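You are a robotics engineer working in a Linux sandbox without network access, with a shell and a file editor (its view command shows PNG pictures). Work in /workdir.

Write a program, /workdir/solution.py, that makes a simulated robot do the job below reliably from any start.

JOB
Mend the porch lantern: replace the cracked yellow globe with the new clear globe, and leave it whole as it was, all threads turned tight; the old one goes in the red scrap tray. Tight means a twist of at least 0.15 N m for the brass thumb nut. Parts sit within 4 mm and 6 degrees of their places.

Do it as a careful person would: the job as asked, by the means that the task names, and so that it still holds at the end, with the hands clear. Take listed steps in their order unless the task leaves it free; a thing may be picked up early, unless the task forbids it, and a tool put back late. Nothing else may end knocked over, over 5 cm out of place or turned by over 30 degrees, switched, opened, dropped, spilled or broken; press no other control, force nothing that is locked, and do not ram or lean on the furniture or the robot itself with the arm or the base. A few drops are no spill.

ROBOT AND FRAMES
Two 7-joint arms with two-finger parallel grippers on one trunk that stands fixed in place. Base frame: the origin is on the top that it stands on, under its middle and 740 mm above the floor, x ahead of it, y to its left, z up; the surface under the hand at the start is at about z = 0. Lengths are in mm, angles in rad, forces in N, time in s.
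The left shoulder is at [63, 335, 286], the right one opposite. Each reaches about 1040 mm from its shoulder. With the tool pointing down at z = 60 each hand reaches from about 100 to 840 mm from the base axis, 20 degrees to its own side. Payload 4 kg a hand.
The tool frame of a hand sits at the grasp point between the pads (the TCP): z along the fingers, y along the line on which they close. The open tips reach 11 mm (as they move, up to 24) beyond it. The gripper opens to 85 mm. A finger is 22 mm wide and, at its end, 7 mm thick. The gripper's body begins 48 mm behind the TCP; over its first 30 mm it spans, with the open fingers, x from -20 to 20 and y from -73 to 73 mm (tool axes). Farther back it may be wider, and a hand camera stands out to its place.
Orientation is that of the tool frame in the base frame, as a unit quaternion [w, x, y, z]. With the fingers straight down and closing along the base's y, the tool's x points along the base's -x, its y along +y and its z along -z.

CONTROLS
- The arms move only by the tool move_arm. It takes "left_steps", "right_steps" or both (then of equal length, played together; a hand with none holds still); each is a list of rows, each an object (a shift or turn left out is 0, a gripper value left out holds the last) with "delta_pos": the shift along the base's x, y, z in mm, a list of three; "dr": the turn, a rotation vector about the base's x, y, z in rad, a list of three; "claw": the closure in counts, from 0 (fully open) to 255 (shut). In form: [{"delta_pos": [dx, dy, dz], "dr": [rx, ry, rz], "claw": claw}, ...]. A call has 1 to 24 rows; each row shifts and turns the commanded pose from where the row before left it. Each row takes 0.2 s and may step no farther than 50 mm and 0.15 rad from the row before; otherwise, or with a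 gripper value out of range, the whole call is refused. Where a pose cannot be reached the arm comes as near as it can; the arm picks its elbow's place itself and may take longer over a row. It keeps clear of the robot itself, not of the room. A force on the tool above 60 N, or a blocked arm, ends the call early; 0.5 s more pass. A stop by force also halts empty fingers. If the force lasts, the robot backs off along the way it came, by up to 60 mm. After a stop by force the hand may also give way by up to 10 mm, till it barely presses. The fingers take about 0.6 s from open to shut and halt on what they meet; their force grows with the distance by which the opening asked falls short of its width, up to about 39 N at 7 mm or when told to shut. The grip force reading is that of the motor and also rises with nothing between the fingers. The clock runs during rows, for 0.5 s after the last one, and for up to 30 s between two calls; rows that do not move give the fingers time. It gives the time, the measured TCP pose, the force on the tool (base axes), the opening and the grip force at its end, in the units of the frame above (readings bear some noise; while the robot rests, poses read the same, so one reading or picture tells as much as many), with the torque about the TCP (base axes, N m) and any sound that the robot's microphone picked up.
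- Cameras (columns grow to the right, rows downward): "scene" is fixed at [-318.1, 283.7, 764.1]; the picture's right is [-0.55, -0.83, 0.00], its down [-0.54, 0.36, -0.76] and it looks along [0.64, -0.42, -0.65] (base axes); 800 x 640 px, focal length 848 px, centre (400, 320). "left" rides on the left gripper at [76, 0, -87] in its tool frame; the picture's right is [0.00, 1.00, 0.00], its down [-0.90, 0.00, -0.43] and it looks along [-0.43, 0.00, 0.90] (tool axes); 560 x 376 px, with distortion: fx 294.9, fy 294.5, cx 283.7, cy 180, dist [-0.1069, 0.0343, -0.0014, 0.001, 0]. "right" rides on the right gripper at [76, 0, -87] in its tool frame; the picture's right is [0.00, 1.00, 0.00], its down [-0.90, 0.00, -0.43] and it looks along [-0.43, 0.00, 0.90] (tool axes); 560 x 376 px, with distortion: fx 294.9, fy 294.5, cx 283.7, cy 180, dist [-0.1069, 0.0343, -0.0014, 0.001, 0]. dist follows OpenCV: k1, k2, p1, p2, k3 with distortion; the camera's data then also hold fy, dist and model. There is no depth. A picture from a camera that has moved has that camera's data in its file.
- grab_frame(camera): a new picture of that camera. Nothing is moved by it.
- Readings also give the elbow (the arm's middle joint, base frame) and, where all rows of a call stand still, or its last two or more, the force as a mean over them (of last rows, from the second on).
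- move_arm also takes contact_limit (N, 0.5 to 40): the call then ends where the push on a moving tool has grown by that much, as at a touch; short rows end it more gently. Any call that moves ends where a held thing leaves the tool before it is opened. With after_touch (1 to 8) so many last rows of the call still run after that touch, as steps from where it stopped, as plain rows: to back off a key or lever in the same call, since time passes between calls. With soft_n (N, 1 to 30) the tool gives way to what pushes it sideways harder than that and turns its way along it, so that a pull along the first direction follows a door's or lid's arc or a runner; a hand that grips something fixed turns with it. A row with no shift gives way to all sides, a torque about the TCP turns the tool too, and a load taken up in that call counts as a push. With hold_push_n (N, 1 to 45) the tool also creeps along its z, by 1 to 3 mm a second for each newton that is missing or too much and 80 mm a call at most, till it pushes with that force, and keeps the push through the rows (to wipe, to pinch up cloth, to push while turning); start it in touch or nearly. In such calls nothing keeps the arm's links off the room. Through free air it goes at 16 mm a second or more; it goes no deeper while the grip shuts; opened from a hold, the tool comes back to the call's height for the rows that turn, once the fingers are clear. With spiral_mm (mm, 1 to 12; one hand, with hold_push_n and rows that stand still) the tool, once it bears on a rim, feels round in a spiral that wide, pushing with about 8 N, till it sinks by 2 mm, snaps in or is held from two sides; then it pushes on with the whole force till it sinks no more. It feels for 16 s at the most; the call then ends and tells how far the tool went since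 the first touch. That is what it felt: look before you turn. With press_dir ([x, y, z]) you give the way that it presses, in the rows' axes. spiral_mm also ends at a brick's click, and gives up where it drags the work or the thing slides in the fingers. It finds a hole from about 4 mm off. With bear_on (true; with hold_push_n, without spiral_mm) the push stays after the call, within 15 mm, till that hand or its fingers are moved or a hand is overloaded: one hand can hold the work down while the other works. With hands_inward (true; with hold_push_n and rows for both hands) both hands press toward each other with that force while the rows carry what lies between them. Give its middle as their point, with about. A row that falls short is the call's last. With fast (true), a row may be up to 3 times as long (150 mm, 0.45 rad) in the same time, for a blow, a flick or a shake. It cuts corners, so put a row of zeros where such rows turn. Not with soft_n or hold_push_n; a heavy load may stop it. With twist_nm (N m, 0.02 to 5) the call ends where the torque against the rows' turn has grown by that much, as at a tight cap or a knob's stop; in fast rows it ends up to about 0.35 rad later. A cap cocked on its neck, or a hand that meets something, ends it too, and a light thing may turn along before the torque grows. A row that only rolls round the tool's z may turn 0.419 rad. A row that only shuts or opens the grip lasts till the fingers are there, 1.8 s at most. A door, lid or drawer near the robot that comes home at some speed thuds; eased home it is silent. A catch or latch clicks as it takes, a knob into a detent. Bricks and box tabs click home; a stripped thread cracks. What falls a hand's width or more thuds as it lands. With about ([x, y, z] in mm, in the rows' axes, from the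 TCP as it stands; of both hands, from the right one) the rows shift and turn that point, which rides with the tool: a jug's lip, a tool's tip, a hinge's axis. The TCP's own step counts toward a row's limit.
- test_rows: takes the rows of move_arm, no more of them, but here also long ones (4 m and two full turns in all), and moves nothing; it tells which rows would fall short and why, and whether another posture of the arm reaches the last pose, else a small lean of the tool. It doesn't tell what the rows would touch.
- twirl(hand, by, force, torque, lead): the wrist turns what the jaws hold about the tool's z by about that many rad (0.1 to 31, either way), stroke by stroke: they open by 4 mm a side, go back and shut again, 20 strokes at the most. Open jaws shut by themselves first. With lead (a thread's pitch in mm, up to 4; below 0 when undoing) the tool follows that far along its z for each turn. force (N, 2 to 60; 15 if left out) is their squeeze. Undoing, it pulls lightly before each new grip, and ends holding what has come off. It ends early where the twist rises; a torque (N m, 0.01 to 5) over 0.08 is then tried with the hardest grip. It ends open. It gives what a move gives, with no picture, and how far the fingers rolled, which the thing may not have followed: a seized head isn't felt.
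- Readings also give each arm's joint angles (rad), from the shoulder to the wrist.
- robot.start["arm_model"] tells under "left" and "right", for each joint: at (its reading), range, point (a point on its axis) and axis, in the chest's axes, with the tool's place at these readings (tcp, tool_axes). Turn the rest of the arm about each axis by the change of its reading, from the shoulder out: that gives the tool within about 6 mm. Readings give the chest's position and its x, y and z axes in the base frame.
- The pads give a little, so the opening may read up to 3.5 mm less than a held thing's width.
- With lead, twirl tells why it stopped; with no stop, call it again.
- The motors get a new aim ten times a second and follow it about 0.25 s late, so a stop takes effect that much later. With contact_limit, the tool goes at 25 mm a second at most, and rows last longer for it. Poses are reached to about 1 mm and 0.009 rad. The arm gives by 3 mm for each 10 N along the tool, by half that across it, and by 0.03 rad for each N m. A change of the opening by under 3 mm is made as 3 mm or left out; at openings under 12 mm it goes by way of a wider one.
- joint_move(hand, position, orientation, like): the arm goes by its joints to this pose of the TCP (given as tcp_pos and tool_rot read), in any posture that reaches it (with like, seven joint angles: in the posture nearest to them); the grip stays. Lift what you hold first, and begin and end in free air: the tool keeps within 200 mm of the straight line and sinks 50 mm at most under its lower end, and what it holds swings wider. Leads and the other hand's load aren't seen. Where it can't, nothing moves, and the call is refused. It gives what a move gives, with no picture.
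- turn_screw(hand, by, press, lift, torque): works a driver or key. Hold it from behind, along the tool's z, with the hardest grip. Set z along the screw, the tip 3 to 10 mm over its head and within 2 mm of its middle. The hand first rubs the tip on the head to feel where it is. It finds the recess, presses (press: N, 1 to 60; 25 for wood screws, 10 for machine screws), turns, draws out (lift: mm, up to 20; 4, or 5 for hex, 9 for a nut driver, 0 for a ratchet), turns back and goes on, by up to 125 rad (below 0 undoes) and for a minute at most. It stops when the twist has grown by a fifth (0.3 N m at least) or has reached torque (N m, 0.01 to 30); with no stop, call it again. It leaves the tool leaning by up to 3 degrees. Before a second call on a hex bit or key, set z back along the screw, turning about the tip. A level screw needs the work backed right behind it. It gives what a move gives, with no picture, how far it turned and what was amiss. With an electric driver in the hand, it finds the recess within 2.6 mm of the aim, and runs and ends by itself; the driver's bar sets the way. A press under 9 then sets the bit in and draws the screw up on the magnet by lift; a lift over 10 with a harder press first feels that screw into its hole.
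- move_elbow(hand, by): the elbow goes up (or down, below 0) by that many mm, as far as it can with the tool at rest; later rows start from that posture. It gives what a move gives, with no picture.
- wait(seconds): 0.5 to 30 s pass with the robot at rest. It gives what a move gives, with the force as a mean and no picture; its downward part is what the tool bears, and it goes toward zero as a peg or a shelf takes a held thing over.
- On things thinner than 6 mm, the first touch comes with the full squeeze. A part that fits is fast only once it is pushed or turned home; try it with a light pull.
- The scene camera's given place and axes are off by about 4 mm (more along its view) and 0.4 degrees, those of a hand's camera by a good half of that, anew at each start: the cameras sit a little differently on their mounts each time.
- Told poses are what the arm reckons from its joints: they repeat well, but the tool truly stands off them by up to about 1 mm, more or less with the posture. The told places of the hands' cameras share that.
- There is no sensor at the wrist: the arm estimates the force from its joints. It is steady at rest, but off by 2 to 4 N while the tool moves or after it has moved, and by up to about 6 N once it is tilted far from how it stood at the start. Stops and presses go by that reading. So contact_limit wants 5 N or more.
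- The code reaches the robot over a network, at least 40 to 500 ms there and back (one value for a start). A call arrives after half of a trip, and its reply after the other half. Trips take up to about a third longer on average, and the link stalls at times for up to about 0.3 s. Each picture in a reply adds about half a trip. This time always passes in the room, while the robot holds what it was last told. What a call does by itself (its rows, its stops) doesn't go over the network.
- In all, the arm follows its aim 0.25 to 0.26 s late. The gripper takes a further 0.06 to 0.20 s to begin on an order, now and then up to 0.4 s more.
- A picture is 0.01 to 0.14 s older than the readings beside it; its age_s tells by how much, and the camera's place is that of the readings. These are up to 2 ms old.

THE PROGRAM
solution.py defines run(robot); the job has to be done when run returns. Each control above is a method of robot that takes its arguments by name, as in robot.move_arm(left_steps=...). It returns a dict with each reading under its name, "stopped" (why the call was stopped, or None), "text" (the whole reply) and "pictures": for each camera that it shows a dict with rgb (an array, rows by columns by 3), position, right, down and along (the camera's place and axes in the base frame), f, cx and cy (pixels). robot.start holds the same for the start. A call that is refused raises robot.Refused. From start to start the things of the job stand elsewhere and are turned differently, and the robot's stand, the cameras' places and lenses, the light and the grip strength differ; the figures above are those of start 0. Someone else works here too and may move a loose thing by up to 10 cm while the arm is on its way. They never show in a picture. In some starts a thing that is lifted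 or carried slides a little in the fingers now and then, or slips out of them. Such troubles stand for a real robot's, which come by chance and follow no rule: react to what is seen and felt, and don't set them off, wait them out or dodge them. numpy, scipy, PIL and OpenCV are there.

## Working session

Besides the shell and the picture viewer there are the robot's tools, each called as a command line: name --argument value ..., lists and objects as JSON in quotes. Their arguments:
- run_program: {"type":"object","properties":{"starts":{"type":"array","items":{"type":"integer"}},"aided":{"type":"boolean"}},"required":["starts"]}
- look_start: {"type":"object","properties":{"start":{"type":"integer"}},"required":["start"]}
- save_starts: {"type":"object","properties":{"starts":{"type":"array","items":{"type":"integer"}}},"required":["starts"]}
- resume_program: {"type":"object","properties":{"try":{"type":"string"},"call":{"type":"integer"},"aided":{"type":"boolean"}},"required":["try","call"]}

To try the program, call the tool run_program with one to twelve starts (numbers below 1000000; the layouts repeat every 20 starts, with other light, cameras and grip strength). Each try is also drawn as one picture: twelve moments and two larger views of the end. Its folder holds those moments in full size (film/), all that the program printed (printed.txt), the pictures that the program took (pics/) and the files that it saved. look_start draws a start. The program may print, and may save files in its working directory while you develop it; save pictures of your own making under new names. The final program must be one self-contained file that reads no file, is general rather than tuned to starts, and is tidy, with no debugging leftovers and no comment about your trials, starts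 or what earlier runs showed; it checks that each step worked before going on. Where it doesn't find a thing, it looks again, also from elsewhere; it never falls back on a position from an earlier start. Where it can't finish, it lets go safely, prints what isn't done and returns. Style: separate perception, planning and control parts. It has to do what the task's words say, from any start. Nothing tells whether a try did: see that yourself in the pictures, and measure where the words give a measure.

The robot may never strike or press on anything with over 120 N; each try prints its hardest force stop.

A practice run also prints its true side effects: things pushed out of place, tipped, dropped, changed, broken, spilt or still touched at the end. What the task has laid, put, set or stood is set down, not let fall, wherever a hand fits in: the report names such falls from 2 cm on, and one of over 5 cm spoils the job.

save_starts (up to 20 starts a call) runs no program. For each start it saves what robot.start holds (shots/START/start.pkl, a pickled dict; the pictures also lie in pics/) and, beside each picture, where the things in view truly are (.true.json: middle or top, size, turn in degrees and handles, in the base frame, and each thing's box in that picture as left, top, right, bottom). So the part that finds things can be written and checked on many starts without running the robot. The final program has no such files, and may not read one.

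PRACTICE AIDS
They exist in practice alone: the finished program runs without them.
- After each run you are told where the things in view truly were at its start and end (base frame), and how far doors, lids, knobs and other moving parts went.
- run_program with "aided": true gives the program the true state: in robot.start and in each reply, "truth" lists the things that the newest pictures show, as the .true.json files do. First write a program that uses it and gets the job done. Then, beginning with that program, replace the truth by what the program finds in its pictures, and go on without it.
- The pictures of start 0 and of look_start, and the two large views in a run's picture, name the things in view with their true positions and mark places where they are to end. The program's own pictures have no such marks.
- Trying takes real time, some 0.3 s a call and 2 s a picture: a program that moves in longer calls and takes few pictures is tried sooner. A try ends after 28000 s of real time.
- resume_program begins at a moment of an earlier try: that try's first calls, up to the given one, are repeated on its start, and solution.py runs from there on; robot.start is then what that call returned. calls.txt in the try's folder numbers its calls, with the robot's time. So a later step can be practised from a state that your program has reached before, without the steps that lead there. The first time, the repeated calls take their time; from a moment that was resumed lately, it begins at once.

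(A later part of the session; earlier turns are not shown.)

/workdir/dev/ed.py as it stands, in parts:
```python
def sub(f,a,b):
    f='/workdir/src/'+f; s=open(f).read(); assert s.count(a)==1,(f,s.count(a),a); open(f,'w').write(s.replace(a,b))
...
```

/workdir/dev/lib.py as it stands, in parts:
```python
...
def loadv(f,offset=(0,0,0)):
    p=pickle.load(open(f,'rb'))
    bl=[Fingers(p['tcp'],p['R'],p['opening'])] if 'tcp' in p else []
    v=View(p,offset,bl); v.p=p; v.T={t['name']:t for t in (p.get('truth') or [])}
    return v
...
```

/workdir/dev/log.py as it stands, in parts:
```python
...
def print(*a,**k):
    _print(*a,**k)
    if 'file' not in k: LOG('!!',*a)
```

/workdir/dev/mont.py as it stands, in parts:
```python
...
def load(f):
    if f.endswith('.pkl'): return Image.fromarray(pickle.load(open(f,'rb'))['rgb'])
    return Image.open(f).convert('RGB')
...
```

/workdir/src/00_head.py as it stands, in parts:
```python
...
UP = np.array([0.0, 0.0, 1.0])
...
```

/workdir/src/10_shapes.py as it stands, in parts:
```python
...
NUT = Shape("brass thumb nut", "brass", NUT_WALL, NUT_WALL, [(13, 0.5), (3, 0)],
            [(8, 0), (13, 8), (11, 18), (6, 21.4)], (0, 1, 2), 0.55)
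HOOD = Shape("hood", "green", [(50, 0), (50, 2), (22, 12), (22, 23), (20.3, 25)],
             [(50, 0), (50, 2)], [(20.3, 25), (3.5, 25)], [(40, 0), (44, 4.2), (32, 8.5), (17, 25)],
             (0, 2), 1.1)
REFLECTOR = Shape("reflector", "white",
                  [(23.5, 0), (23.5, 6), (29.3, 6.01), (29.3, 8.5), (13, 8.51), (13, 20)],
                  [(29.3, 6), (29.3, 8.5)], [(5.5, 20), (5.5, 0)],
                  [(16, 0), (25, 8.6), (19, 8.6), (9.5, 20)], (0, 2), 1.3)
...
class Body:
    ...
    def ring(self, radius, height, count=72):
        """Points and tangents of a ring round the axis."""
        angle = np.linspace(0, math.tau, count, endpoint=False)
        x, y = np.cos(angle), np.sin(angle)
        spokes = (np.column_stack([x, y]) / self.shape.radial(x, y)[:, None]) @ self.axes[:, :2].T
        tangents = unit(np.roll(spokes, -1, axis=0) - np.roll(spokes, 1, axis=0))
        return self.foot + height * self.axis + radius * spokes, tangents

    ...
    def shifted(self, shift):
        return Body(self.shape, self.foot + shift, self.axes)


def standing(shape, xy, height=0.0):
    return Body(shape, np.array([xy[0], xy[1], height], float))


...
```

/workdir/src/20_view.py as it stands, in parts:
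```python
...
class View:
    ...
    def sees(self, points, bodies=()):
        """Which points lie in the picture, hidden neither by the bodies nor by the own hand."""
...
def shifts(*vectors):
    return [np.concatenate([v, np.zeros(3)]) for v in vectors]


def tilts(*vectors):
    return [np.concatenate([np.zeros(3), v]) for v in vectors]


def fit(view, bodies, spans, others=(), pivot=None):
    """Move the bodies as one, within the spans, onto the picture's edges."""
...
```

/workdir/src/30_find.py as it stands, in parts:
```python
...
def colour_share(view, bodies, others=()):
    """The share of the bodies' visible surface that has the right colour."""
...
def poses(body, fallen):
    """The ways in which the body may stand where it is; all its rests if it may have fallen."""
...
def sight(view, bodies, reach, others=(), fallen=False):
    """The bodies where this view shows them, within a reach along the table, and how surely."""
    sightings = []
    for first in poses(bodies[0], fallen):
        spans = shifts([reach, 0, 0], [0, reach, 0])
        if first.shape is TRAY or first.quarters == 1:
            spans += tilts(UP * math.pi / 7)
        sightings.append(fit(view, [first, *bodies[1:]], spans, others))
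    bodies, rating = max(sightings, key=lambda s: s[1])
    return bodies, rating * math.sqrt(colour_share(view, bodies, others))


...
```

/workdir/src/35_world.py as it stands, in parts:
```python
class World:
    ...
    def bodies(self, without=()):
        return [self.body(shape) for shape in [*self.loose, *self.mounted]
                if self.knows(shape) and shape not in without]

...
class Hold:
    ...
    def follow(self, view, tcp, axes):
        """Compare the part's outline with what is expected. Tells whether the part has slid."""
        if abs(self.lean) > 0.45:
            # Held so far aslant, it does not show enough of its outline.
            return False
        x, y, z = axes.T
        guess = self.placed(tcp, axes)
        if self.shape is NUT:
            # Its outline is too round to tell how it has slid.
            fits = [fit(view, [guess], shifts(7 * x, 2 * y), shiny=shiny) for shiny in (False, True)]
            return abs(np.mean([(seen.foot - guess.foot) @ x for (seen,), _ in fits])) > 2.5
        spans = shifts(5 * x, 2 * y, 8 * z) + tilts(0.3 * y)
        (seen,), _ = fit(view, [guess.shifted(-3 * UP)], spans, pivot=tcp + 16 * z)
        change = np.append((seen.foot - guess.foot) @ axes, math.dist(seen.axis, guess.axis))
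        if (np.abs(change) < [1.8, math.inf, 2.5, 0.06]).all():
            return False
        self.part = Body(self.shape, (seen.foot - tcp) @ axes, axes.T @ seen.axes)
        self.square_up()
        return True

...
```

```bash
cd /workdir && cat src/60_job.py
```

```text
class Job:
    """The steps of the job, each with its checks."""

    STROKE = 5.4            # one turn of the wrist, centred on the arm's bearing
    PUSH = 12.0             # presses the lantern on the table so that it does not turn along
    TORQUE = 0.3            # twice what counts as tight
    # The foot's height from which a part has to be exactly over the rod, and how high over its
    # seat it may seem to stop when it is home.
    THREADING = {NEW_GLOBE: (88, 4.5), REFLECTOR: (178, 4.5), HOOD: (166, 4.5), NUT: (186, 7.7)}

    def __init__(self, robot):
        self.link = Link(robot)
        self.arms = [Arm(self.link, hand, robot.start["arm_model"][hand]) for hand in ("left", "right")]
        self.world = World(np.array([(0, 0), *(arm.shoulder[:2] for arm in self.arms)]))
        self.arm = None         # the arm at work
        self.hold = None
        self.fitted = set()     # the parts that have been put back and checked
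        self.regrips = 0        # how often the nut has been taken anew
        self.misses = 0         # how often the fingers have missed the present part

    # ---- Getting about ----

    def held(self):
        return [self.hold.placed(self.arm.tcp, self.arm.axes)] if self.hold else []

    def use(self, arm):
        if arm is not self.arm:
            self.rest()
            self.arm = arm

    def rest(self):
        if self.arm and math.dist(self.arm.tcp, self.arm.rest_place) > 10:
            self.arm.climb()
            self.arm.rest()

    def travel(self, point, heading, lean=0.0):
        """Go to above a point, high enough to pass over everything on the way."""
        arm = self.arm
        goal, axes = overhead(arm, point, heading, lean)
        for other in self.arms:
            nearness = min(math.dist(other.rest_place[:2], (goal - back * axes[:, 2])[:2])
                           for back in (0, arm.wrist))
            if other is not arm and nearness < 240:
                other.make_way()
        arm.climb()
        if math.dist(goal, arm.aim) > 40 or np.abs(axes - arm.aim_axes).max() > 0.1:
            arm.jump(goal, axes)

    def go_over(self, stances):
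        """Travel to above the first of the stances that the arm can go down into."""
        tried = []
        for stance in stances:
            if len(tried) < 4 and all(np.abs(stance.axes - other.axes).max() > 0.4 for other in tried):
                tried.append(stance)
                self.travel(stance.tcp, stance.heading, stance.lean)
                if self.arm.can_reach(stance.tcp, stance.axes):
                    return stance
        raise Trouble(f"the {self.arm.hand} hand has no room there")

    # ---- Finding things ----

    def overview(self):
        """Views of the whole table, from both hands at rest and from the scene camera."""
        self.rest()
        for arm in self.arms:
            arm.rest()
        scene = self.link.call("grab_frame", camera="scene")["pictures"]["scene"]
        return [View(scene)] + [arm.look() for arm in self.arms]

    def outlooks(self):
        """Ever new sets of views: the overview first, then from above one place after another."""
        yield self.overview()
        for y in (-150, 150, -400, 400):
            if not self.hold:
                self.use(min(self.arms, key=lambda arm: abs(arm.shoulder[1] - y)))
            views = []
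            for roll in (-0.8, 0.8):
                self.travel(np.array([330, y, 0]), self.arm.bearing((330, y)) + roll)
                views.append(self.arm.look())
            yield views

    def find(self, *shapes):
        """Make sure that the places of these things are known."""
        outlooks = self.outlooks()
        while missing := [shape for shape in shapes if not self.world.knows(shape)]:
            views = next(outlooks, None)
            if views is None:
                raise Trouble(f"the {missing[0].name} is nowhere to be seen")
            for shape in missing:
                if not self.world.knows(shape):
                    self.world.discover(views, shape)

    def survey(self):
        views = self.overview()
        for view in views + [View(self.link.robot.start["pictures"][arm.hand]) for arm in self.arms]:
            self.world.room.add(view)
        for shape in (BASE, TRAY, NEW_GLOBE):
            self.world.discover(views, shape)
        self.find(BASE, TRAY, NEW_GLOBE)

    def still_there(self, shape, reach, view=None):
        """Look at a thing anew. Tells whether it is within reach of where it was, and rests alike."""
        before = self.world.body(shape)
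        if not self.world.track(view or self.arm.look(), shape, reach, self.held()):
            return False
        now = self.world.body(shape)
        return math.dist(before.middle, now.middle) < 1.5 * reach and before.quarters == now.quarters

    def approach(self, shape, plan, opening=None):
        """Come over a thing, looking twice on the way down, since it may have been moved.

        The plan gives the stances for the work there, from where the thing is thought to be.
        """
        arm = self.arm
        for _ in range(5):
            self.find(shape)
            self.use(arm)
            place = self.world.body(shape).middle
            heading = next((s.heading for s in plan() if not s.lean), arm.bearing(place))
            self.travel(place, heading)
            if not self.still_there(shape, 22):
                continue
            stance = self.go_over(plan())
            hover = LANTERN_HOVER if self.world.group(shape)[0] is BASE else stance.tcp[2] + 65
            hover += 55 * (shape is TRAY)
            arm.move(np.array([*stance.tcp[:2], hover]), stance.axes, opening=opening)
            if self.still_there(shape, 7):
                return stance
        raise Trouble(f"the {shape.name} does not stay where it is seen")

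    def over_lantern(self, roll):
        """The stance just above the rod, with the wrist at this roll."""
        place = self.world.body(BASE).foot + LANTERN_HOVER * UP
        return [Stance(place, self.arm.bearing(place) + roll)]

    def calibrate(self):
        """Find how the hand's camera sits, from two opposite looks at the lantern."""
        arm, world, sightings = self.arm, self.world, []
        self.approach(BASE, lambda: self.over_lantern(math.pi - self.STROKE / 2), 60)
        group = world.group(BASE)
        for second in (False, True):
            if second:
                arm.jump(arm.aim, pointing(arm.heading - math.pi))
            view = arm.look()
            found, rating = fit(view, [world.body(shape) for shape in group],
                                shifts(*np.diag([11, 11, 7])), world.bodies(group))
            if rating < World.SURE:
                raise Trouble("the lantern is not clear in the picture")
            sightings.append((found[0].foot, view.axes))
        xy, offset = camera_error(sightings)
        if np.linalg.norm(offset) > 10:
            raise Trouble("two looks at the lantern do not agree")
        world.put(standing(BASE, xy))
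        arm.camera_offset, arm.calibrated = offset, True

    # ---- Taking and putting ----

    def shut(self, part, grip, rows=()):
        self.arm.play([*rows, self.arm.claw(grip.squeeze)])
        if not self.arm.holds(grip.width):
            self.misses += 1
            raise Trouble(f"the fingers did not close on the {part.name}")

    def reach_for(self, part, roll=None):
        """Bring the open fingers down round a part and close them; on the rod, at this roll."""
        arm, world = self.arm, self.world

        def plan():
            if roll is not None:
                return self.over_lantern(roll)
            return grasps(world, arm, part, self.STROKE / 2 if part is NUT else 0.0)

        stance = self.approach(part, plan, grip_for(world.body(part)).opening)
        body = world.body(part)
        if body.quarters == 1:
            # Go by the axis as it is now seen, in the sense nearer to the hand's heading.
            yaw = math.atan2(body.axis[1], body.axis[0])
            stance.heading += np.clip(wrap(2 * (yaw - stance.heading)) / 2, -0.15, 0.15)
            world.put(resting(part, body.middle, 1, stance.heading))
        stance, grip = grasp(body, stance.heading, stance.lean), grip_for(body)
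        top = max(body.middle[2] * 2 - body.bottom, BASE.height * (part in world.mounted))
        arm.move(np.array([*stance.tcp[:2], top + 32]), stance.axes, opening=grip.opening)
        if arm.lower(stance.tcp[2]) and arm.tcp[2] > stance.tcp[2] + 2.5:
            raise Trouble(f"the fingers met something beside the {part.name}")
        arm.centre(stance.tcp[:2], 0.8)
        self.shut(part, grip)

    def take_hold(self, part):
        body = self.world.body(part)
        self.hold = Hold(body, grip_for(body), self.arm.tcp, self.arm.axes)
        self.world.remove(part)

    def pick(self, part):
        on_lantern = part in self.world.mounted
        if part is NUT and on_lantern:
            self.unscrew()
        else:
            self.reach_for(part)
            self.take_hold(part)
        self.arm.rise(self.hold.grip.height + (OVER_ROD if on_lantern else 30), stride=12)
        self.check_hold()

    def check_hold(self):
        if not self.arm.holds(self.hold.grip.width):
            raise Trouble(f"the {self.hold.shape.name} has left the fingers")

    def look_at_hold(self):
        """Look how the part sits in the fingers. Gives the view and whether the part has slid."""
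        self.check_hold()
        view = self.arm.look()
        return view, self.hold.follow(view, self.arm.tcp, self.arm.axes)

    def let_go(self, hover):
        grip, self.hold = self.hold.grip, None
        self.arm.set_opening(grip.opening)
        self.arm.rise(self.arm.tcp[2] + 12, stride=6)
        self.arm.rise(hover)

    def set_down(self, point):
        """From above it, rest the held part on this point and see that it stays there."""
        arm, part = self.arm, self.hold.shape
        self.look_at_hold()
        lean, quarters = nearest_upright(self.hold)
        tcp, axes = self.hold.tool_pose(point, arm.heading, lean)
        arm.move(tcp + (45 if point[2] else 25) * UP, axes)
        for _ in range(2):
            touched = arm.lower(tcp[2] - 14)
            self.check_hold()
            if arm.tcp[2] < tcp[2] + 2.5:
                break
        if not touched or arm.tcp[2] > tcp[2] + 14:
            raise Trouble(f"the {part.name} did not meet the surface where it should")
        self.world.put(resting(part, point, quarters, arm.heading))
        self.let_go(tcp[2] + 65)
        if not self.world.track(arm.look(), part, 12):
            raise Trouble(f"the {part.name} is not seen where it was put")

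    def park(self):
        """Set the held part down on a free place, as near to upright as can be."""
        near = self.world.body(BASE).foot if self.world.knows(BASE) else self.arm.tcp
        lean, _ = nearest_upright(self.hold)
        for spot in free_spots(self.world, self.arm, near):
            stances = placings(self.world, self.arm, self.hold, spot, self.hold.shape, lean)
            if stances and stances[0].cost < 8:
                self.go_over(stances)
                return self.set_down(spot)
        raise Trouble("there is no free place on the table")

    def scrap(self):
        def floor():
            return self.world.body(TRAY).foot + TRAY_FLOOR * UP

        self.approach(TRAY, lambda: placings(self.world, self.arm, self.hold, floor(), TRAY))
        self.set_down(floor())

    def aim_at_rod(self, heading):
        """Hover with the held part over the rod, and see how both stand."""
        arm, part = self.arm, self.hold.shape
        aside = pointing(heading)[:, 0] * (-40 if part is HOOD else 0)
        for _ in range(4):
            arm.move(*self.hold.tool_pose(self.world.body(BASE).foot + OVER_ROD * UP + aside, heading))
            view, slid = self.look_at_hold()
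            if slid and part is NUT and self.regrips < 2:
                self.regrips += 1
                raise Trouble("the nut has slid in the fingers")
            if self.still_there(BASE, 7, view):
                arm.move(*self.hold.tool_pose(self.world.body(BASE).foot + (OVER_ROD - 6) * UP, heading))
                return
            if not self.world.knows(BASE):
                break
        raise Trouble("the lantern is not where it was")

    def mount(self):
        """Slide the held part down over the rod till it is home."""
        arm, world, part = self.arm, self.world, self.hold.shape
        narrow, play = self.THREADING[part]
        self.find(BASE)
        if part is NUT:
            stances = self.over_lantern(self.STROKE / 2)
        else:
            stances = placings(world, arm, self.hold, world.body(BASE).foot + SEAT[part] * UP, BASE)
        heading = self.go_over(stances).heading
        for _ in range(2 if part is NUT else 3):
            self.aim_at_rod(heading)
            tcp, _ = self.hold.tool_pose(world.body(BASE).foot + SEAT[part] * UP, heading)
            if not arm.lower(tcp[2] - SEAT[part] + narrow):
                arm.centre(tcp[:2])
            touched = arm.lower(tcp[2] - 5)
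            for _ in range(2):
                self.check_hold()
                if touched and arm.tcp[2] > tcp[2] + play:
                    arm.feel_for_hole()
            self.check_hold()
            if touched and arm.tcp[2] < tcp[2] + play:
                break
            arm.rise(tcp[2] - SEAT[part] + OVER_ROD, stride=12)
        else:
            raise Trouble(f"the {part.name} does not go over the rod")
        if part is NUT:
            self.hold = None
            world.mount(NUT, THREAD_START - SEAT[NUT])
            return self.screw_on()
        world.mount(part)
        self.let_go(LANTERN_HOVER)
        self.check_fitted(part)

    def check_fitted(self, part):
        view = self.arm.look()
        if not (self.still_there(BASE, 7, view) and self.world.shows(view, part)):
            raise Trouble(f"the {part.name} is not seen on its seat")
        self.fitted.add(part)

    # ---- The thread ----

    def regrip_nut(self, roll):
        """Open a little, roll the wrist back to this angle from the bearing and take the nut anew."""
        arm, grip = self.arm, GRIPS[NUT]
        tcp = self.world.body(NUT).foot + grip.height * UP
        rows = [arm.claw(grip.width + 10), *arm.rows_to(tcp + 1.5 * UP), *arm.rows_round(roll - arm.roll)]
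        if arm.play(rows):
            raise Trouble("the hand met something beside the nut")
        self.shut(NUT, grip, arm.rows_to(tcp))

    def turn_nut(self, angle, torque=None, stride=0.41):
        turned, stopped = self.arm.screw(angle, self.PUSH, torque, stride)
        rise = self.world.rise + math.copysign(turned, angle) / math.tau * THREAD_PITCH
        self.world.rise = float(np.clip(rise, 0, THREAD_START - SEAT[NUT]))
        return turned, stopped

    def unscrew(self):
        """Turn the nut off its thread and end holding it."""
        self.reach_for(NUT, -self.STROKE / 2)
        to_go = (THREAD_START - SEAT[NUT] - self.world.rise) / THREAD_PITCH * math.tau + 3.5
        for _ in range(14):
            to_go -= self.turn_nut(self.STROKE)[0]
            if to_go < 0 and self.nut_comes_off():
                return
            self.regrip_nut(-self.STROKE / 2)
        raise Trouble("the nut does not come off")

    def nut_comes_off(self):
        """Lift the nut a little and see whether the lantern stays behind."""
        arm, hood = self.arm, self.world.body(HOOD)
        low, rise = arm.tcp[2], self.world.rise
        self.take_hold(NUT)
        arm.rise(low + 9, stride=4)
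        self.check_hold()
        spans = shifts([4, 0, 0], [0, 4, 0], [0, 0, 6])
        (seen,), _ = fit(arm.look(), [hood.shifted(4 * UP)], spans, self.held())
        if seen.foot[2] < hood.foot[2] + 4:
            return True
        arm.lower(low)
        self.hold = None
        self.world.mount(NUT, rise)
        return False

    def screw_on(self):
        """Run the nut, held on the rod, down its thread and turn it tight."""
        for _ in range(16):
            stopped = self.turn_nut(-self.STROKE, self.TORQUE)[1]
            if stopped and self.nut_resists():
                if self.world.rise < 2:
                    break
                # It binds too early, so it sits askew: back it off and begin anew.
                self.regrip_nut(-self.STROKE / 2)
                self.turn_nut(self.STROKE)
            self.regrip_nut(self.STROKE / 2)
        else:
            raise Trouble("the nut does not come tight")
        self.world.rise = 0.0
        self.arm.set_opening(GRIPS[NUT].opening)
        self.arm.rise(LANTERN_HOVER, stride=15)
        self.check_fitted(NUT)

    def nut_resists(self):
        """Whether the nut takes the full torque once more, slowly and in a fresh grip."""
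        self.regrip_nut(max(self.arm.roll, -1.5))
        return self.turn_nut(-0.6, self.TORQUE, stride=0.04)[1]

    # ---- The order of things ----

    def is_done(self, part, goal):
        if goal is BASE:
            return part in self.fitted
        return part in self.world.loose and self.world.in_tray(part) == (goal is TRAY)

    def work_point(self, part, goal):
        """About where the TCP has to go to bring a part to the tray or to the lantern."""
        foot = self.world.body(TRAY).foot if goal is TRAY else self.world.body(BASE).foot + SEAT[part] * UP
        return foot + GRIPS[part].height * UP

    def handiest_arm(self, part, goal):
        body = self.world.body(part)

        def cost(arm):
            stances = grasps(self.world, arm, part, 0.0)
            if not stances:
                return math.inf
            taking = min(strain(arm, body.middle + 20 * UP), 500) + 10 * stances[0].cost
            return max(taking, strain(arm, self.work_point(part, goal))) + 120 * (arm is not self.arm)

        costs = [cost(arm) for arm in self.arms]
        if math.isinf(min(costs)):
            self.world.ruled_out.append(self.world.loose.pop(self.world.group(part)[0]))
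            raise Trouble(f"no hand gets at the {part.name}")
        return self.arms[np.argmin(costs)]

    def attempt(self, part, goal):
        """One try at bringing a part to the lantern, to the tray or, with no goal, aside."""
        if not self.hold:
            self.find(BASE, part, goal or BASE)
            if self.is_done(part, goal):
                return None
            self.use(self.handiest_arm(part, goal))
            if not self.arm.calibrated:
                self.calibrate()
            if part is NUT and goal is BASE and part in self.world.mounted:
                self.reach_for(NUT, self.STROKE / 2)
                return self.screw_on()
            self.pick(part)
        # A part that is held aslant, or by an arm that falls short of the goal, is parked first.
        aslant = abs(self.hold.lean) > (0.1 if part is NUT else 0.35)
        if goal is None or aslant or strain(self.arm, self.work_point(part, goal)) >= 1000:
            return self.park()
        return self.mount() if goal is BASE else self.scrap()

    def recover(self, part):
        """Get the hand free after a step has failed, and see what has become of the part."""
        arm, world = self.arm, self.world
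        if self.hold and arm.holds(self.hold.grip.width):
            arm.rise(OVER_ROD + self.hold.grip.height, stride=12)
            self.park()
            return
        lost, self.hold = self.hold, None
        at_rod = world.knows(BASE) and math.dist(arm.tcp[:2], world.body(BASE).foot[:2]) < 60
        world.fallen.add(part)
        arm.set_opening(max(arm.opening, GRIPS[part].opening))
        arm.rise(min(arm.tcp[2] + 40, CLEAR_HEIGHT), stride=12)
        arm.climb()
        if part not in world.loose and (lost or at_rod):
            world.remove(part)
            if at_rod and self.misses < 2:
                self.travel(world.body(BASE).foot, arm.heading)
                arm.move(world.body(BASE).foot + (LANTERN_HOVER + 15) * UP)
                world.discover_on_rod(arm.look(), part)

    def bring(self, part, goal):
        self.misses = 0
        for _ in range(12):
            try:
                self.attempt(part, goal)
            except Trouble as trouble:
                print(f"Trying again: {trouble}.")
                try:
                    self.recover(part)
                except Trouble as further:
                    print(f"Also, {further}.")
            if self.is_done(part, goal):
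                return
        raise Trouble(f"the {part.name} could not be brought to its place")

    def stand_down(self):
        """Set down whatever is still held and take the hands away."""
        steps = [lambda: self.hold and self.recover(self.hold.shape), self.rest]
        for step in steps + [arm.rest for arm in self.arms]:
            try:
                step()
            except Trouble as trouble:
                print(f"While standing down, {trouble}.")


STEPS = [
    ("undo the thumb nut", NUT, None),
    ("take off the hood", HOOD, None),
    ("take off the reflector", REFLECTOR, None),
    ("put the cracked globe in the scrap tray", OLD_GLOBE, TRAY),
    ("put on the clear globe", NEW_GLOBE, BASE),
    ("put the reflector back", REFLECTOR, BASE),
    ("put the hood back", HOOD, BASE),
    ("screw the thumb nut tight", NUT, BASE),
]


def run(robot):
    job, steps = Job(robot), list(STEPS)
    try:
        job.survey()
        while steps:
            job.bring(*steps[0][1:])
            steps.pop(0)
        print("The lantern is mended.")
    except Trouble as trouble:
        print(f"Stopped: {trouble}. Not done: {'; '.join(step[0] for step in steps)}.")
    job.stand_down()
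```

```bash
cd /workdir && cat dev/log.py dev/xl.py dev/x2.py dev/ed.py dev/ds.py dev/lib.py dev/chk.py dev/pv.py dev/ctx.sh dev/seg.sh
```

```text
import pickle as _pk, time as _tm, traceback as _tb
_t0=_tm.time(); TR={}; _n=[0,0]; _f=open('log.txt','w')
def LOG(*a): print(*a,file=_f,flush=True)
_SH={'lantern base':'base','lantern reflector':'refl','brass thumb nut':'nut','lantern hood':'hood','clear globe':'new','cracked yellow globe':'old','red scrap tray':'tray'}
_last={}
def tr():
    out=[]
    for n,t in TR.items():
        if 'centre' in t and 'leaflet' not in n:
            s='%s%s/%d/%d'%(_SH.get(n,n),str([int(v) for v in t['centre']]).replace(' ',''),t['yaw'],t['tilt'])
            if _last.get(n)!=s: out.append(s); _last[n]=s
    return ' '.join(out)
def _v(x,n=1): return str(np.round(np.asarray(x,float),n).tolist()).replace(' ','')
_call=Link.call
def _logged(self,control,**a):
    _n[1]+=1
    try: r=_call(self,control,**a)
    except Trouble as e: LOG('#%d'%_n[1],e,{k:_v(v,2) for k,v in a.items() if k in('position','like')}); raise
    for t in r.get('truth') or []: TR[t['name']]=t
    if control=='grab_frame':
        c=a['camera']; p=dict(r['pictures'][c]); p['truth']=r.get('truth'); s=self.readings
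        if c!='scene':
            p.update(tcp=np.array(s[c+'_tcp_pos']),R=Rotation.from_quat(np.roll(s[c+'_tool_rot'],-1)).as_matrix(),opening=s[c+'_opening'])
            p['offset']=[x.camera_offset for x in _J[0].arms if x.hand==c][0]
        _pk.dump(p,open('p%03d.pkl'%_n[1],'wb')); LOG('#%d P%s'%(_n[1],c[0]),tr())
    elif control=='test_rows':
        if 'would fall short' in r['text']: LOG('#%d test'%_n[1],r['text'][:200])
    else:
        h=a.get('hand') or ('left' if 'left_steps' in a else 'right')
        R=Rotation.from_quat(np.roll(r[h+'_tool_rot'],-1)).as_matrix()
        ex=[l[:230] for l in r['text'].split('\n') if l and not l.startswith(('time_s','left_','right_','chest')) and 'joints allow' not in l]
        ex=[l.replace('the force on the tool changed by as much as was asked','TOUCH').replace('the torque grew by the amount asked','TWIST').split('; the commanded')[0].replace('stopped in row ','r').replace(' (left hand):','').replace(' (right hand):','') for l in ex]
        o=' '.join('%s=%s'%(k[:2],v) for k,v in a.items() if k not in('left_steps','right_steps','hand','position','orientation','like','press_dir'))
        t=math.degrees(math.hypot(*R[:2,2]))
        LOG('#%d %.0fs %s%s'%(_n[1],r['time_s'],h[0],control[0]),_v(r[h+'_tcp_pos']),'h%.2f'%math.atan2(R[1,0],R[0,0])+(' t%.0f'%t if t>1 else ''),'F'+_v(r[h+'_force'],0).replace('.0',''),'T%.2f'%r[h+'_torque'][2],'o%.1f/%d'%(r[h+'_opening'],round(r[h+'_finger_force'])),'q%.1f,%.1f e%d'%(r[h+'_joint angles'][2],r[h+'_joint angles'][6],r[h+'_elbow'][2]),o,'; '.join(ex))
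    return r
Link.call=_logged
_J=[]
def _wrap(cls,name,show):
    f=getattr(cls,name)
    def g(self,*a,**k):
        r=f(self,*a,**k); show(self,r,*a); return r
    setattr(cls,name,g)
_wrap(Job,'__init__',lambda s,r,*a:_J.append(s))
_wrap(Job,'calibrate',lambda s,r:LOG('  CAL',_v(s.world.body(BASE).foot),_v(s.arm.camera_offset)))
_wrap(Job,'bring',lambda s,r,p,g:LOG('== DONE',p.name,g and g.name,'real %d'%(_tm.time()-_t0)))
_wrap(Hold,'__init__',lambda s,r,*a:LOG('  HOLD',_v(s.part.foot),'lean %.2f'%s.lean))
_wrap(Hold,'follow',lambda s,r,*a:LOG('  FOLLOW',r,_v(s.part.foot),'tilt %.0f'%math.degrees(math.asin(s.part.axis[0])),_fits[-2:]))
_fits=[]
_fit=fit
def fit(*a,**k):
    r=_fit(*a,**k); _fits.append(round(r[1],2)); return r
_sight=sight; _depth=[0]
def sight(view,bodies,reach,others=(),fallen=False):
    r=_sight(view,bodies,reach,others,fallen); b=r[0][0]
    if not _depth[0]: LOG('  see',b.shape.name,_v(b.middle if b.quarters else b.foot),'%.2f'%r[1],'Q%d y%.2f'%(b.quarters,math.atan2(b.axis[1],b.axis[0])) if b.quarters else '')
    return r
_search=search
def search(views,bodies,reach,others=(),fallen=False):
    _depth[0]+=1; r=_search(views,bodies,reach,others,fallen); _depth[0]-=1
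    LOG('  search',bodies[0].shape.name,[(_v(b[0].middle[:2],0),b[0].quarters,round(s,2)) for b,s in r[:3]]); return r
_wrap(World,'discover_on_rod',lambda s,r,v,p:LOG('  ONROD',p.name,r,round(s.rise,1),_fits[-1]))
_wrap(Job,'go_over',lambda s,r,st:LOG('  STANCE',_v(r.tcp),'h%.2f l%.2f c%.1f'%(r.heading,r.lean,r.cost)))
_print=print
def print(*a,**k):
    _print(*a,**k)
    if 'file' not in k: LOG('!!',*a)
def take(j,part):
    j.find(BASE,part); j.use(j.handiest_arm(part,None))
    if not j.arm.calibrated: j.calibrate()
    j.pick(part)
def drop(j,part,rng,height=None,speed=None):
    take(j,part); A=j.arm; g=j.hold.grip
    height=height or rng.uniform(120,285); speed=rng.choice([0,10,25]) if speed is None else speed
    A.rise(height+g.height); d=unit(np.array([300,A.shoulder[1]*0.3,A.aim[2]])+rng.normal(size=3)*[40,40,0]-A.aim)*speed
    rows=[{'delta_pos':(d if speed else 15*UP).tolist()} for _ in range(4)]; rows[1].update(A.claw(g.width+6))
    LOG('DROP',part.name,'from',_v(A.tcp),'speed',speed); A.play(rows); j.link.call('wait',seconds=2)
    j.recover(part)
def right(j,part,tries=6):
    for _ in range(tries):
        try:
            if not j.hold:
                j.find(part); LOG('  RIGHT',part.name,'Q',j.world.body(part).quarters)
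                if not j.world.body(part).quarters: return True
                take(j,part)
            j.park()
        except Trouble as t:
            print('harness trouble',t)
            try: j.recover(part)
            except Trouble as t: print('also',t)
    return False
def tip(j,part,back=-0.5,forth=1.07):
    j.find(BASE,part); j.use(j.handiest_arm(part,None))
    if not j.arm.calibrated: j.calibrate()
    g=GRIPS[part]; keep=globals()['LEANS']; b=j.world.body(part)
    if not b.quarters: GRIPS[part]=Grip(3,58.5,lean=back) if part is REFLECTOR else Grip(g.tips if part is not NEW_GLOBE else 35,g.width,g.squeeze,back)
    globals()['LEANS']=(back,)
    try: j.pick(part)
    finally: GRIPS[part]=g; globals()['LEANS']=keep
    nu=globals()['nearest_upright']; q=b.quarters
    globals()['nearest_upright']=lambda h:(forth,2 if part is REFLECTOR or q else 1)
    j.world.fallen.add(part)
    try: j.park()
    finally: globals()['nearest_upright']=nu
def guarded(f):
    def run(robot):
        j=Job(robot); rng=np.random.default_rng(int(abs(robot.start['left_tcp_pos'][0])*10))
        try: j.survey(); f(j,rng)
        except Exception: LOG(_tb.format_exc()); _print(_tb.format_exc()[-600:])
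        try: j.stand_down()
        except Exception: LOG(_tb.format_exc())
    return run
FORCE={}
_poses=poses
def poses(body,fallen):
    r=_poses(body,fallen)
    if fallen and body.shape in FORCE:
        q,yaw=FORCE[body.shape]; r=[resting(body.shape,np.array([*body.middle[:2],body.bottom]),q,yaw)]
    return r
def show(j,part):
    A=j.arm; j.find(part); c=j.world.body(part).middle; LOG('SHOW',part.name,_v(c),FORCE.get(part))
    for roll in (-2.2,-0.7,0.8,2.3):
        try:
            h=A.bearing(c)+roll; j.travel(c,h); A.look()
            s=Stance(np.array([*c[:2],100.]),h)
            if crowding(j.world,s,70,part)<6 and A.can_reach(s.tcp,s.axes): A.move(s.tcp,s.axes,opening=60); A.look()
        except Trouble as t: print('show',t)
_put=World.put
def put(self,body):
    if body.shape in FORCE and sys._getframe(1).f_code.co_name=='set_down': FORCE[body.shape]=(body.quarters,math.atan2(body.axis[1],body.axis[0]))
    _put(self,body)
World.put=put
import sys
def attempt(f,j,part,*a,**k):
    try: f(j,part,*a,**k)
    except Trouble as t:
        print('harness',f.__name__,part.name,t)
        try: j.recover(part)
        except Trouble as t: print('also',t)
@guarded
def run(j,rng):
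    for _,p,g in STEPS[:3]: j.bring(p,g)
    kind=int(abs(j.link.robot.start['right_tcp_pos'][1])*10)%2; LOG('KIND',kind)
    if kind:
        FORCE[NUT]=(0,0); attempt(tip,j,NUT); attempt(show,j,NUT)
        LOG('RIGHTED nut',right(j,NUT,3)); FORCE.clear(); attempt(show,j,NUT)
        attempt(tip,j,REFLECTOR,-0.7,1.2); attempt(show,j,REFLECTOR); LOG('RIGHTED reflector',right(j,REFLECTOR,3))
    for part in ([] if kind else [REFLECTOR,HOOD,REFLECTOR,HOOD])+[NUT,NUT]:
        attempt(drop,j,part,rng)
        if part is NUT: attempt(show,j,part)
        LOG('RIGHTED',part.name,right(j,part,3))
    j.overview()
def sub(f,a,b):
    f='/workdir/src/'+f; s=open(f).read(); assert s.count(a)==1,(f,s.count(a),a); open(f,'w').write(s.replace(a,b))
def cut(f,a,b,new):
    f='/workdir/src/'+f; s=open(f).read(); i=s.index(a); j=s.index(b,i); open(f,'w').write(s[:i]+new+s[j:])
# dataset of views of resting parts: (file, name, centre, yaw, tilt)
import glob,pickle,re,math,sys,numpy as np
KEY={'nut':'brass thumb nut','lantern reflector':'lantern reflector','refl':'lantern reflector','hood':'lantern hood','new':'clear globe'}
D=[]
for d in sorted(glob.glob('/workdir/runs/01[01]_*'))+sorted(glob.glob('/workdir/runs/009_*')):
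    T={}
    for l in open(d+'/log.txt'):
        m=re.match(r'#(\d+) P([lrs])',l)
        if not m: continue
        for k,c,y,t in re.findall(r'(nut|lantern reflector|refl|hood|new)(\[\S+\])/(-?\d+)/(\d+)',l): T[KEY[k]]=(eval(c),int(y),int(t))
        f=d+'/p%03d.pkl'%int(m[1]); p=pickle.load(open(f,'rb')); now={t['name'] for t in p['truth'] or []}
        for n,(c,y,t) in T.items():
            if c[2]<45 and (n in now or not now): D.append(dict(f=f,name=n,c=np.array(c,float),yaw=y,tilt=t,stale=not now,tcp=p.get('tcp'),opening=p.get('opening'),all={k:v for k,v in T.items()}))
pickle.dump(D,open('/workdir/dev/ds.pkl','wb')); print(len(D))
import glob,pickle
src=''.join(open(f).read() for f in sorted(glob.glob('/workdir/src/*.py')))
exec(compile(src,'sol','exec'))
def loadv(f,offset=(0,0,0)):
    p=pickle.load(open(f,'rb'))
    bl=[Fingers(p['tcp'],p['R'],p['opening'])] if 'tcp' in p else []
    v=View(p,offset,bl); v.p=p; v.T={t['name']:t for t in (p.get('truth') or [])}
    return v
def draw(v,bodies,others=(),half=None,out=360,label=''):
    m=Match(v,bodies,others,bodies[0].foot); uv=v.project(m.points)
    if len(uv)==0: uv=v.project(bodies[0].foot[None])
    c=(uv.min(0)+uv.max(0))/2; half=half or max(20,(uv.max(0)-uv.min(0)).max()*0.62); s=out/2/half
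    A=np.array([[s,0,out/2-s*c[0]],[0,s,out/2-s*c[1]]],float)
    im=cv2.warpAffine(np.ascontiguousarray(v.p['rgb']),A,(out,out),flags=cv2.INTER_CUBIC)
    for q in (uv-c)*s+out/2: cv2.circle(im,(int(q[0]*8),int(q[1]*8)),8,(255,0,255),-1,cv2.LINE_AA,3)
    cv2.putText(im,label,(4,14),0,0.45,(255,255,0),1,cv2.LINE_AA)
    return im
def sheet(ims,cols,f='/workdir/viz/a.png'):
    while len(ims)%cols: ims.append(np.zeros_like(ims[0]))
    cv2.imwrite(f,np.vstack([np.hstack(ims[i:i+cols]) for i in range(0,len(ims),cols)])[...,::-1])
import ast,sys,builtins,glob,re,symtable
src=''.join(open(f).read() for f in sorted(glob.glob('/workdir/src/*.py')))
t=ast.parse(src); st=symtable.symtable(src,'s','exec')
g={s.get_name() for s in st.get_symbols() if s.is_assigned() or s.is_imported()}|set(dir(builtins))
def walk(tb):
    for s in tb.get_symbols():
        if s.is_global() and s.is_referenced() and s.get_name() not in g: print('undefined',s.get_name(),tb.get_name())
        if tb.get_type()=='function' and s.is_local() and not s.is_referenced() and s.get_name() not in('_','self','.0') and not any(s.get_name() in c.get_identifiers() for c in tb.get_children()): print('unused local',s.get_name(),tb.get_name())
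    for c in tb.get_children(): walk(c)
walk(st)
defs={n.name for n in ast.walk(t) if isinstance(n,(ast.FunctionDef,ast.ClassDef))}
stores={n.attr for n in ast.walk(t) if isinstance(n,ast.Attribute) and isinstance(n.ctx,ast.Store)}|{n.id for n in ast.walk(t) if isinstance(n,ast.Name) and isinstance(n.ctx,ast.Store)}
for n in ast.walk(t):
    if isinstance(n,ast.Attribute) and re.search(r'(^|\.)(self|arm|world|hold|job|view|body|part|grip|shape|link|room)$',ast.unparse(n.value)) and n.attr not in defs|stores: print('attr?',ast.unparse(n),n.lineno)
for d in defs|{s.get_name() for s in st.get_symbols()}:
    if len(re.findall(r'\b'+d+r'\b',src))<2 and d not in dir(builtins) and d!='__init__': print('unused',d)
for i,l in enumerate(src.split('\n')):
    if len(l)>105: print('long',i+1,len(l),l.strip()[:50])
print(len(src.split('\n')),'lines')
import sys; exec(open('/workdir/dev/lib.py').read())
ims=[]
for a in sys.argv[2:]:
    d,n=a.split(':'); f=glob.glob('/workdir/runs/%s/p%03d.pkl'%(d.replace('/','_start'),int(n)))[0]
    im=pickle.load(open(f,'rb'))['rgb']; im=cv2.resize(im,(560,376),interpolation=cv2.INTER_AREA) if im.shape[0]!=376 else im.copy()
    cv2.putText(im,a,(4,14),0,0.5,(255,255,0),1,cv2.LINE_AA); ims.append(im)
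sheet(ims,int(sys.argv[1]))
#!/bin/bash
# ctx.sh run/start pattern before after [nth]
L=/workdir/runs/${1/\//_start}/log.txt; n=$(grep -n "$2" $L | sed -n "${5:-1}p" | cut -d: -f1); echo "--- $1"; sed -n "$((n-$3>0?n-$3:1)),$((n+$4))p" $L | sed 's/ F\[/ [/; s/  *$//' | cut -c1-${W:-170}
#!/bin/bash
# seg.sh run/start from to [grep]
sed -n "$2,$3p" /workdir/runs/${1/\//_start}/log.txt | grep -E "${4:-.}" | sed -E 's/ F\[/ [/; s/ T-?[0-9.]+ / /; s/ q-?[0-9.]+,-?[0-9.]+ e[0-9]+//; s/brass thumb //g; s/ [0-9]+s / /; s/  *$//' | cut -c1-${W:-150}
```

```bash
cd /workdir && cat > /tmp/e.py <<'EOF'
exec(open('/workdir/dev/ed.py').read())
sub('35_world.py','''            fits = [fit(view, [guess], shifts(7 * x, 2 * y), shiny=shiny) for shiny in (False, True)]
            return abs(np.mean([(seen.foot - guess.foot) @ x for (seen,), _ in fits])) > 2.5
''','''            (seen,), _ = fit(view, [guess], shifts(7 * x, 2 * y))
            return abs((seen.foot - guess.foot) @ x) > 2.8
''')
sub('10_shapes.py','''[(40, 0), (44, 4.2), (32, 8.5), (17, 25)],
             (0, 2), 1.1)''','''[(44, 4.2), (32, 8.5), (17, 25)],
             rights_from=1.1)''')
sub('30_find.py','''    bodies, rating = max(sightings, key=lambda s: s[1])
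    return bodies, rating * math.sqrt(colour_share(view, bodies, others))
''','''    seen, rating = max(sightings, key=lambda s: s[1])
    surety = rating * math.sqrt(colour_share(view, seen, others))
    if fallen and not seen[0].shape.hollow and math.dist(view.eye, seen[0].middle) > 260:
        # From afar, a picture tells where a small part is, but not how it rests.
        seen = [bodies[0].shifted((seen[0].middle - bodies[0].middle) * [1, 1, 0])]
    return seen, surety
''')
EOF
python3 /tmp/e.py; cat dev/t18.py; python3 - <<'EOF'
import pickle,collections,numpy as np
D=pickle.load(open('/workdir/dev/ds.pkl','rb'))
c=collections.Counter()
for d in D:
    near = d['tcp'] is not None and np.linalg.norm(d['tcp']-d['c'])<170
    c[d['name'],round(d['tilt']/45)*45,near,d['stale']]+=1
for k in sorted(c): print(k,c[k])
EOF
```

```text
__name__='x'
exec(open('/workdir/dev/t9.py').read())
R=[]
for pat in ('009*','011*'):
  for h in holds(pat):
    for i,(f,l) in enumerate(h[1:]):
        p=pickle.load(open(f,'rb')); t=truth(p)
        if t is None or t[0] is not NUT or abs(p['R'][2,2])<0.999: continue
        v=loadv(f,p['offset']); tcp,A=p['tcp'],p['R']; x,y,z=A.T; tr=t[1]+[0,0,11]; g=Body(NUT,tcp+z*h[0][1][2]); row=[]
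        for K in (lambda *a:Match(*a),lambda *a:Match(*a,by_hue=True),BrassMatch):
            b=g
            for sc in (1,0.2):
                m=K(v,[b],(),b.middle); mv,r=best_move(m.rate,np.array(shifts(7*x,2*y))*sc); b=b.moved(mv,m.pivot)
            row+=[((b.foot-tcp)@A-tr)[0],r]
        R.append(row); print(f[18:-4],(tr-h[0][1]).round(1),np.round(row,2))
R=np.array(R); print(R.mean(0).round(2),R.std(0).round(2))
('brass thumb nut', 0, np.False_, False) 654
('brass thumb nut', 0, False, True) 8
('brass thumb nut', 0, np.True_, False) 128
('brass thumb nut', 0, np.True_, True) 6
('brass thumb nut', 90, np.False_, False) 189
('brass thumb nut', 90, np.True_, False) 73
('brass thumb nut', 180, False, False) 352
('brass thumb nut', 180, False, True) 174
('brass thumb nut', 180, np.True_, False) 45
('brass thumb nut', 180, np.True_, True) 16
('clear globe', 0, False, False) 1643
('clear globe', 0, False, True) 196
('clear globe', 0, np.True_, False) 34
('clear globe', 0, np.True_, True) 8
('clear globe', 90, False, False) 25
('clear globe', 90, np.True_, False) 4
('clear globe', 180, np.True_, True) 1
('lantern hood', 0, np.False_, False) 1269
('lantern hood', 0, False, True) 27
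('lantern hood', 0, np.True_, False) 108
('lantern reflector', 0, np.False_, False) 1051
('lantern reflector', 0, False, True) 13
('lantern reflector', 0, np.True_, False) 161
('lantern reflector', 90, False, True) 8
('lantern reflector', 90, np.True_, True) 6
('lantern reflector', 180, False, False) 13
('lantern reflector', 180, np.True_, False) 12
```

```bash
cd /workdir && cat > dev/t19.py <<'EOF'
import sys; exec(open('/workdir/dev/lib.py').read())
D=pickle.load(open('/workdir/dev/ds.pkl','rb')); rng=np.random.default_rng(0)
S={'lantern reflector':REFLECTOR}
rows=[]
for d in D:
    if d['name'] not in S or d['tcp'] is None or d['stale'] or d['tilt'] not in (0,1,2,178,179,180): continue
    if np.linalg.norm(d['tcp']-d['c'])>170: continue
    if d['tilt']<5 and rng.random()<0.55: continue
    p=pickle.load(open(d['f'],'rb')); v=loadv(d['f'],p['offset']); sh=S[d['name']]
    g=standing(sh,d['c'][:2]+rng.uniform(-4,4,2))
    if not v.sees(g.ring(20,8,12)[0]).mean()>0.7 or math.dist(v.eye,g.middle)>260 or math.dist(d['tcp'],g.middle)<45: continue
    r=[]
    for b in poses(g,True):
        s,x=fit(v,[b],shifts([7,0,0],[0,7,0])); r+=[x,x*math.sqrt(colour_share(v,s))]
    rows.append((d['tilt'],r[0]-r[2],r,d['f'][14:]))
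rows.sort(key=lambda r:r[1])
for r in rows:
    if r[0]>90 or r[1]<0.08: print(r[0],round(r[1],2),np.round(r[2],2),r[3])
print(len(rows),np.percentile([r[1] for r in rows if r[0]<90],[0,5,50]),np.percentile([r[2][1] for r in rows if r[0]<90],[0,5,50]))
EOF
python3 dev/t19.py
```

```text
180 -0.15 [0.66 0.61 0.81 0.74] 011_start2/p266.pkl
180 -0.15 [0.68 0.67 0.83 0.83] 011_start18/p284.pkl
180 -0.15 [0.69 0.68 0.84 0.84] 011_start2/p252.pkl
180 -0.15 [0.63 0.53 0.78 0.57] 011_start2/p259.pkl
180 -0.14 [0.67 0.65 0.81 0.81] 011_start18/p263.pkl
180 -0.14 [0.72 0.71 0.85 0.85] 011_start2/p273.pkl
180 -0.14 [0.65 0.57 0.79 0.65] 011_start18/p277.pkl
180 -0.12 [0.65 0.55 0.76 0.63] 011_start18/p270.pkl
180 -0.08 [0.6  0.53 0.68 0.61] 011_start18/p292.pkl
180 -0.06 [0.72 0.63 0.78 0.69] 011_start2/p281.pkl
0 -0.0 [0.84 0.83 0.84 0.72] 011_start3/p291.pkl
0 0.01 [0.87 0.87 0.85 0.77] 011_start3/p312.pkl
0 0.02 [0.9  0.9  0.88 0.88] 011_start5/p338.pkl
0 0.02 [0.88 0.88 0.87 0.86] 011_start15/p105.pkl
0 0.02 [0.62 0.28 0.6  0.28] 011_start5/p313.pkl
0 0.03 [0.62 0.28 0.59 0.28] 011_start5/p277.pkl
0 0.03 [0.63 0.28 0.6  0.28] 011_start5/p325.pkl
0 0.03 [0.63 0.28 0.6  0.29] 011_start5/p301.pkl
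0 0.03 [0.63 0.28 0.6  0.28] 011_start5/p289.pkl
0 0.03 [0.88 0.88 0.85 0.79] 009_start41/p155.pkl
0 0.03 [0.92 0.92 0.88 0.81] 011_start4/p295.pkl
0 0.04 [0.88 0.88 0.84 0.66] 011_start5/p345.pkl
0 0.04 [0.85 0.82 0.81 0.69] 011_start18/p102.pkl
0 0.04 [0.89 0.89 0.85 0.81] 011_start15/p158.pkl
0 0.04 [0.93 0.93 0.89 0.89] 011_start1/p102.pkl
0 0.04 [0.93 0.93 0.88 0.88] 011_start1/p108.pkl
0 0.04 [0.67 0.36 0.62 0.31] 011_start0/p149.pkl
0 0.05 [0.85 0.81 0.81 0.7 ] 009_start12/p211.pkl
0 0.05 [0.92 0.92 0.87 0.87] 011_start1/p251.pkl
0 0.06 [0.89 0.89 0.83 0.83] 011_start15/p151.pkl
0 0.06 [0.92 0.92 0.86 0.86] 011_start1/p299.pkl
0 0.06 [0.85 0.84 0.79 0.75] 011_start6/p289.pkl
0 0.06 [0.94 0.94 0.87 0.82] 011_start10/p262.pkl
0 0.07 [0.84 0.83 0.77 0.71] 011_start6/p217.pkl
0 0.07 [0.84 0.84 0.78 0.61] 011_start0/p102.pkl
0 0.07 [0.9  0.89 0.83 0.74] 011_start13/p102.pkl
0 0.07 [0.9  0.9  0.84 0.78] 011_start8/p102.pkl
0 0.07 [0.88 0.85 0.82 0.67] 011_start2/p102.pkl
0 0.08 [0.83 0.82 0.75 0.68] 009_start6/p161.pkl
0 0.08 [0.89 0.84 0.81 0.67] 011_start10/p103.pkl
0 0.08 [0.92 0.92 0.84 0.81] 011_start4/p287.pkl
0 0.08 [0.83 0.83 0.76 0.68] 009_start6/p098.pkl
70 [-0.00227416  0.01894733  0.07774395] [0.27776091 0.28288182 0.86989328]
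```

```bash
cd /workdir && cat > dev/t20.py <<'EOF'
import sys; exec(open('/workdir/dev/lib.py').read())
from multiprocessing import Pool
D=pickle.load(open('/workdir/dev/ds.pkl','rb')); rng=np.random.default_rng(0)
def one(d):
    p=pickle.load(open(d['f'],'rb')); v=loadv(d['f'],p['offset']); sh=NUT
    g=standing(sh,d['c'][:2]+d['e'])
    if not v.sees(g.ring(13,8,12)[0]).mean()>0.8 or math.dist(v.eye,g.middle)>260 or math.dist(d['tcp'],g.middle)<45: return None
    r=[0,0,0]; s_=[0,0,0]
    for b in poses(g,True):
        sp=shifts([7,0,0],[0,7,0])+(tilts(UP*math.pi/7) if b.quarters==1 else [])
        s,x=fit(v,[b],sp)
        if x>r[b.quarters]: r[b.quarters]=x; s_[b.quarters]=x*math.sqrt(colour_share(v,s))
    q=round(d['tilt']/90)
    return (q,r[q]-max(r[k] for k in range(3) if k!=q),r,s_[int(np.argmax(r))],d['f'][14:],d['stale'],round(math.dist(v.eye,g.middle)))
L=[dict(d,e=rng.uniform(-3,3,2)) for d in D if d['name']=='brass thumb nut' and d['tcp'] is not None and np.linalg.norm(d['tcp']-d['c'])<170 and not (d['tilt']<5 and rng.random()<0.5)]
with Pool(2) as P: rows=[r for r in P.map(one,L) if r]
rows.sort(key=lambda r:(r[0],r[1]))
for r in rows:
    if r[1]<0.04 or r[3]<0.55: print(r[0],round(r[1],2),np.round(r[2],2),round(r[3],2),*r[4:])
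for q in range(3): print(q,len([r for r in rows if r[0]==q]),np.percentile([r[1] for r in rows if r[0]==q],[0,10,50]).round(2),np.percentile([r[3] for r in rows if r[0]==q],[0,10,50]).round(2))
EOF
time python3 dev/t20.py
```

```text
0 -0.27 [0.18 0.45 0.41] 0.33 009_start40/p236.pkl False 188
0 0.0 [0.78 0.78 0.45] 0.74 009_start43/p099.pkl False 248
0 0.01 [0.77 0.76 0.37] 0.71 009_start43/p077.pkl False 216
0 0.01 [0.79 0.78 0.44] 0.73 011_start2/p102.pkl False 246
0 0.02 [0.76 0.74 0.39] 0.74 011_start1/p285.pkl False 188
0 0.03 [0.78 0.75 0.39] 0.76 011_start4/p058.pkl False 184
0 0.03 [0.81 0.79 0.43] 0.77 009_start41/p155.pkl False 221
0 0.04 [0.8  0.76 0.35] 0.74 011_start4/p227.pkl False 227
0 0.04 [0.82 0.78 0.42] 0.77 011_start15/p236.pkl True 213
1 -0.01 [0.75 0.74 0.43] 0.69 011_start10/p361.pkl False 191
1 0.03 [0.68 0.71 0.47] 0.66 011_start10/p384.pkl False 186
1 0.03 [0.68 0.71 0.47] 0.6 011_start10/p327.pkl False 186
1 0.03 [0.68 0.72 0.47] 0.67 011_start10/p336.pkl False 185
1 0.03 [0.66 0.69 0.41] 0.53 011_start5/p152.pkl False 194
1 0.04 [0.68 0.71 0.47] 0.65 011_start10/p393.pkl False 186
1 0.04 [0.68 0.72 0.48] 0.68 011_start3/p140.pkl False 188
1 0.04 [0.68 0.72 0.48] 0.6 011_start10/p308.pkl False 185
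2 -0.05 [0.64 0.64 0.59] 0.64 011_start6/p321.pkl False 193
2 0.03 [0.63 0.72 0.75] 0.67 011_start2/p317.pkl False 176
2 0.03 [0.62 0.71 0.74] 0.66 011_start2/p542.pkl False 175
2 0.03 [0.63 0.72 0.75] 0.67 011_start2/p398.pkl False 175
2 0.03 [0.63 0.71 0.74] 0.66 011_start2/p327.pkl False 176
2 0.03 [0.62 0.71 0.74] 0.67 011_start2/p376.pkl False 176
2 0.03 [0.64 0.71 0.75] 0.67 011_start2/p451.pkl False 176
2 0.04 [0.61 0.71 0.75] 0.68 011_start2/p573.pkl False 177
2 0.04 [0.64 0.71 0.75] 0.68 011_start2/p520.pkl False 177
2 0.04 [0.63 0.71 0.75] 0.67 011_start2/p510.pkl False 175
0 50 [-0.27  0.02  0.07] [0.33 0.64 0.74]
1 71 [-0.01  0.04  0.07] [0.53 0.6  0.67]
2 55 [-0.05  0.03  0.3 ] [0.64 0.67 0.76]
real	7m10.179s
user	13m47.326s
sys	0m9.206s
```

```bash
cd /workdir && grep -H ONROD runs/01*/log.txt runs/009*/log.txt | head; grep -c . runs/011*/log.txt
```

```text
runs/011_start6/log.txt:  ONROD brass thumb nut True 0.0 0.78
runs/011_start8/log.txt:  ONROD brass thumb nut False 0.0 0.31
runs/011_start0/log.txt:487
runs/011_start1/log.txt:355
runs/011_start10/log.txt:474
runs/011_start13/log.txt:425
runs/011_start15/log.txt:425
runs/011_start18/log.txt:481
runs/011_start2/log.txt:646
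runs/011_start3/log.txt:649
runs/011_start4/log.txt:400
runs/011_start5/log.txt:598
runs/011_start6/log.txt:392
runs/011_start8/log.txt:304
```

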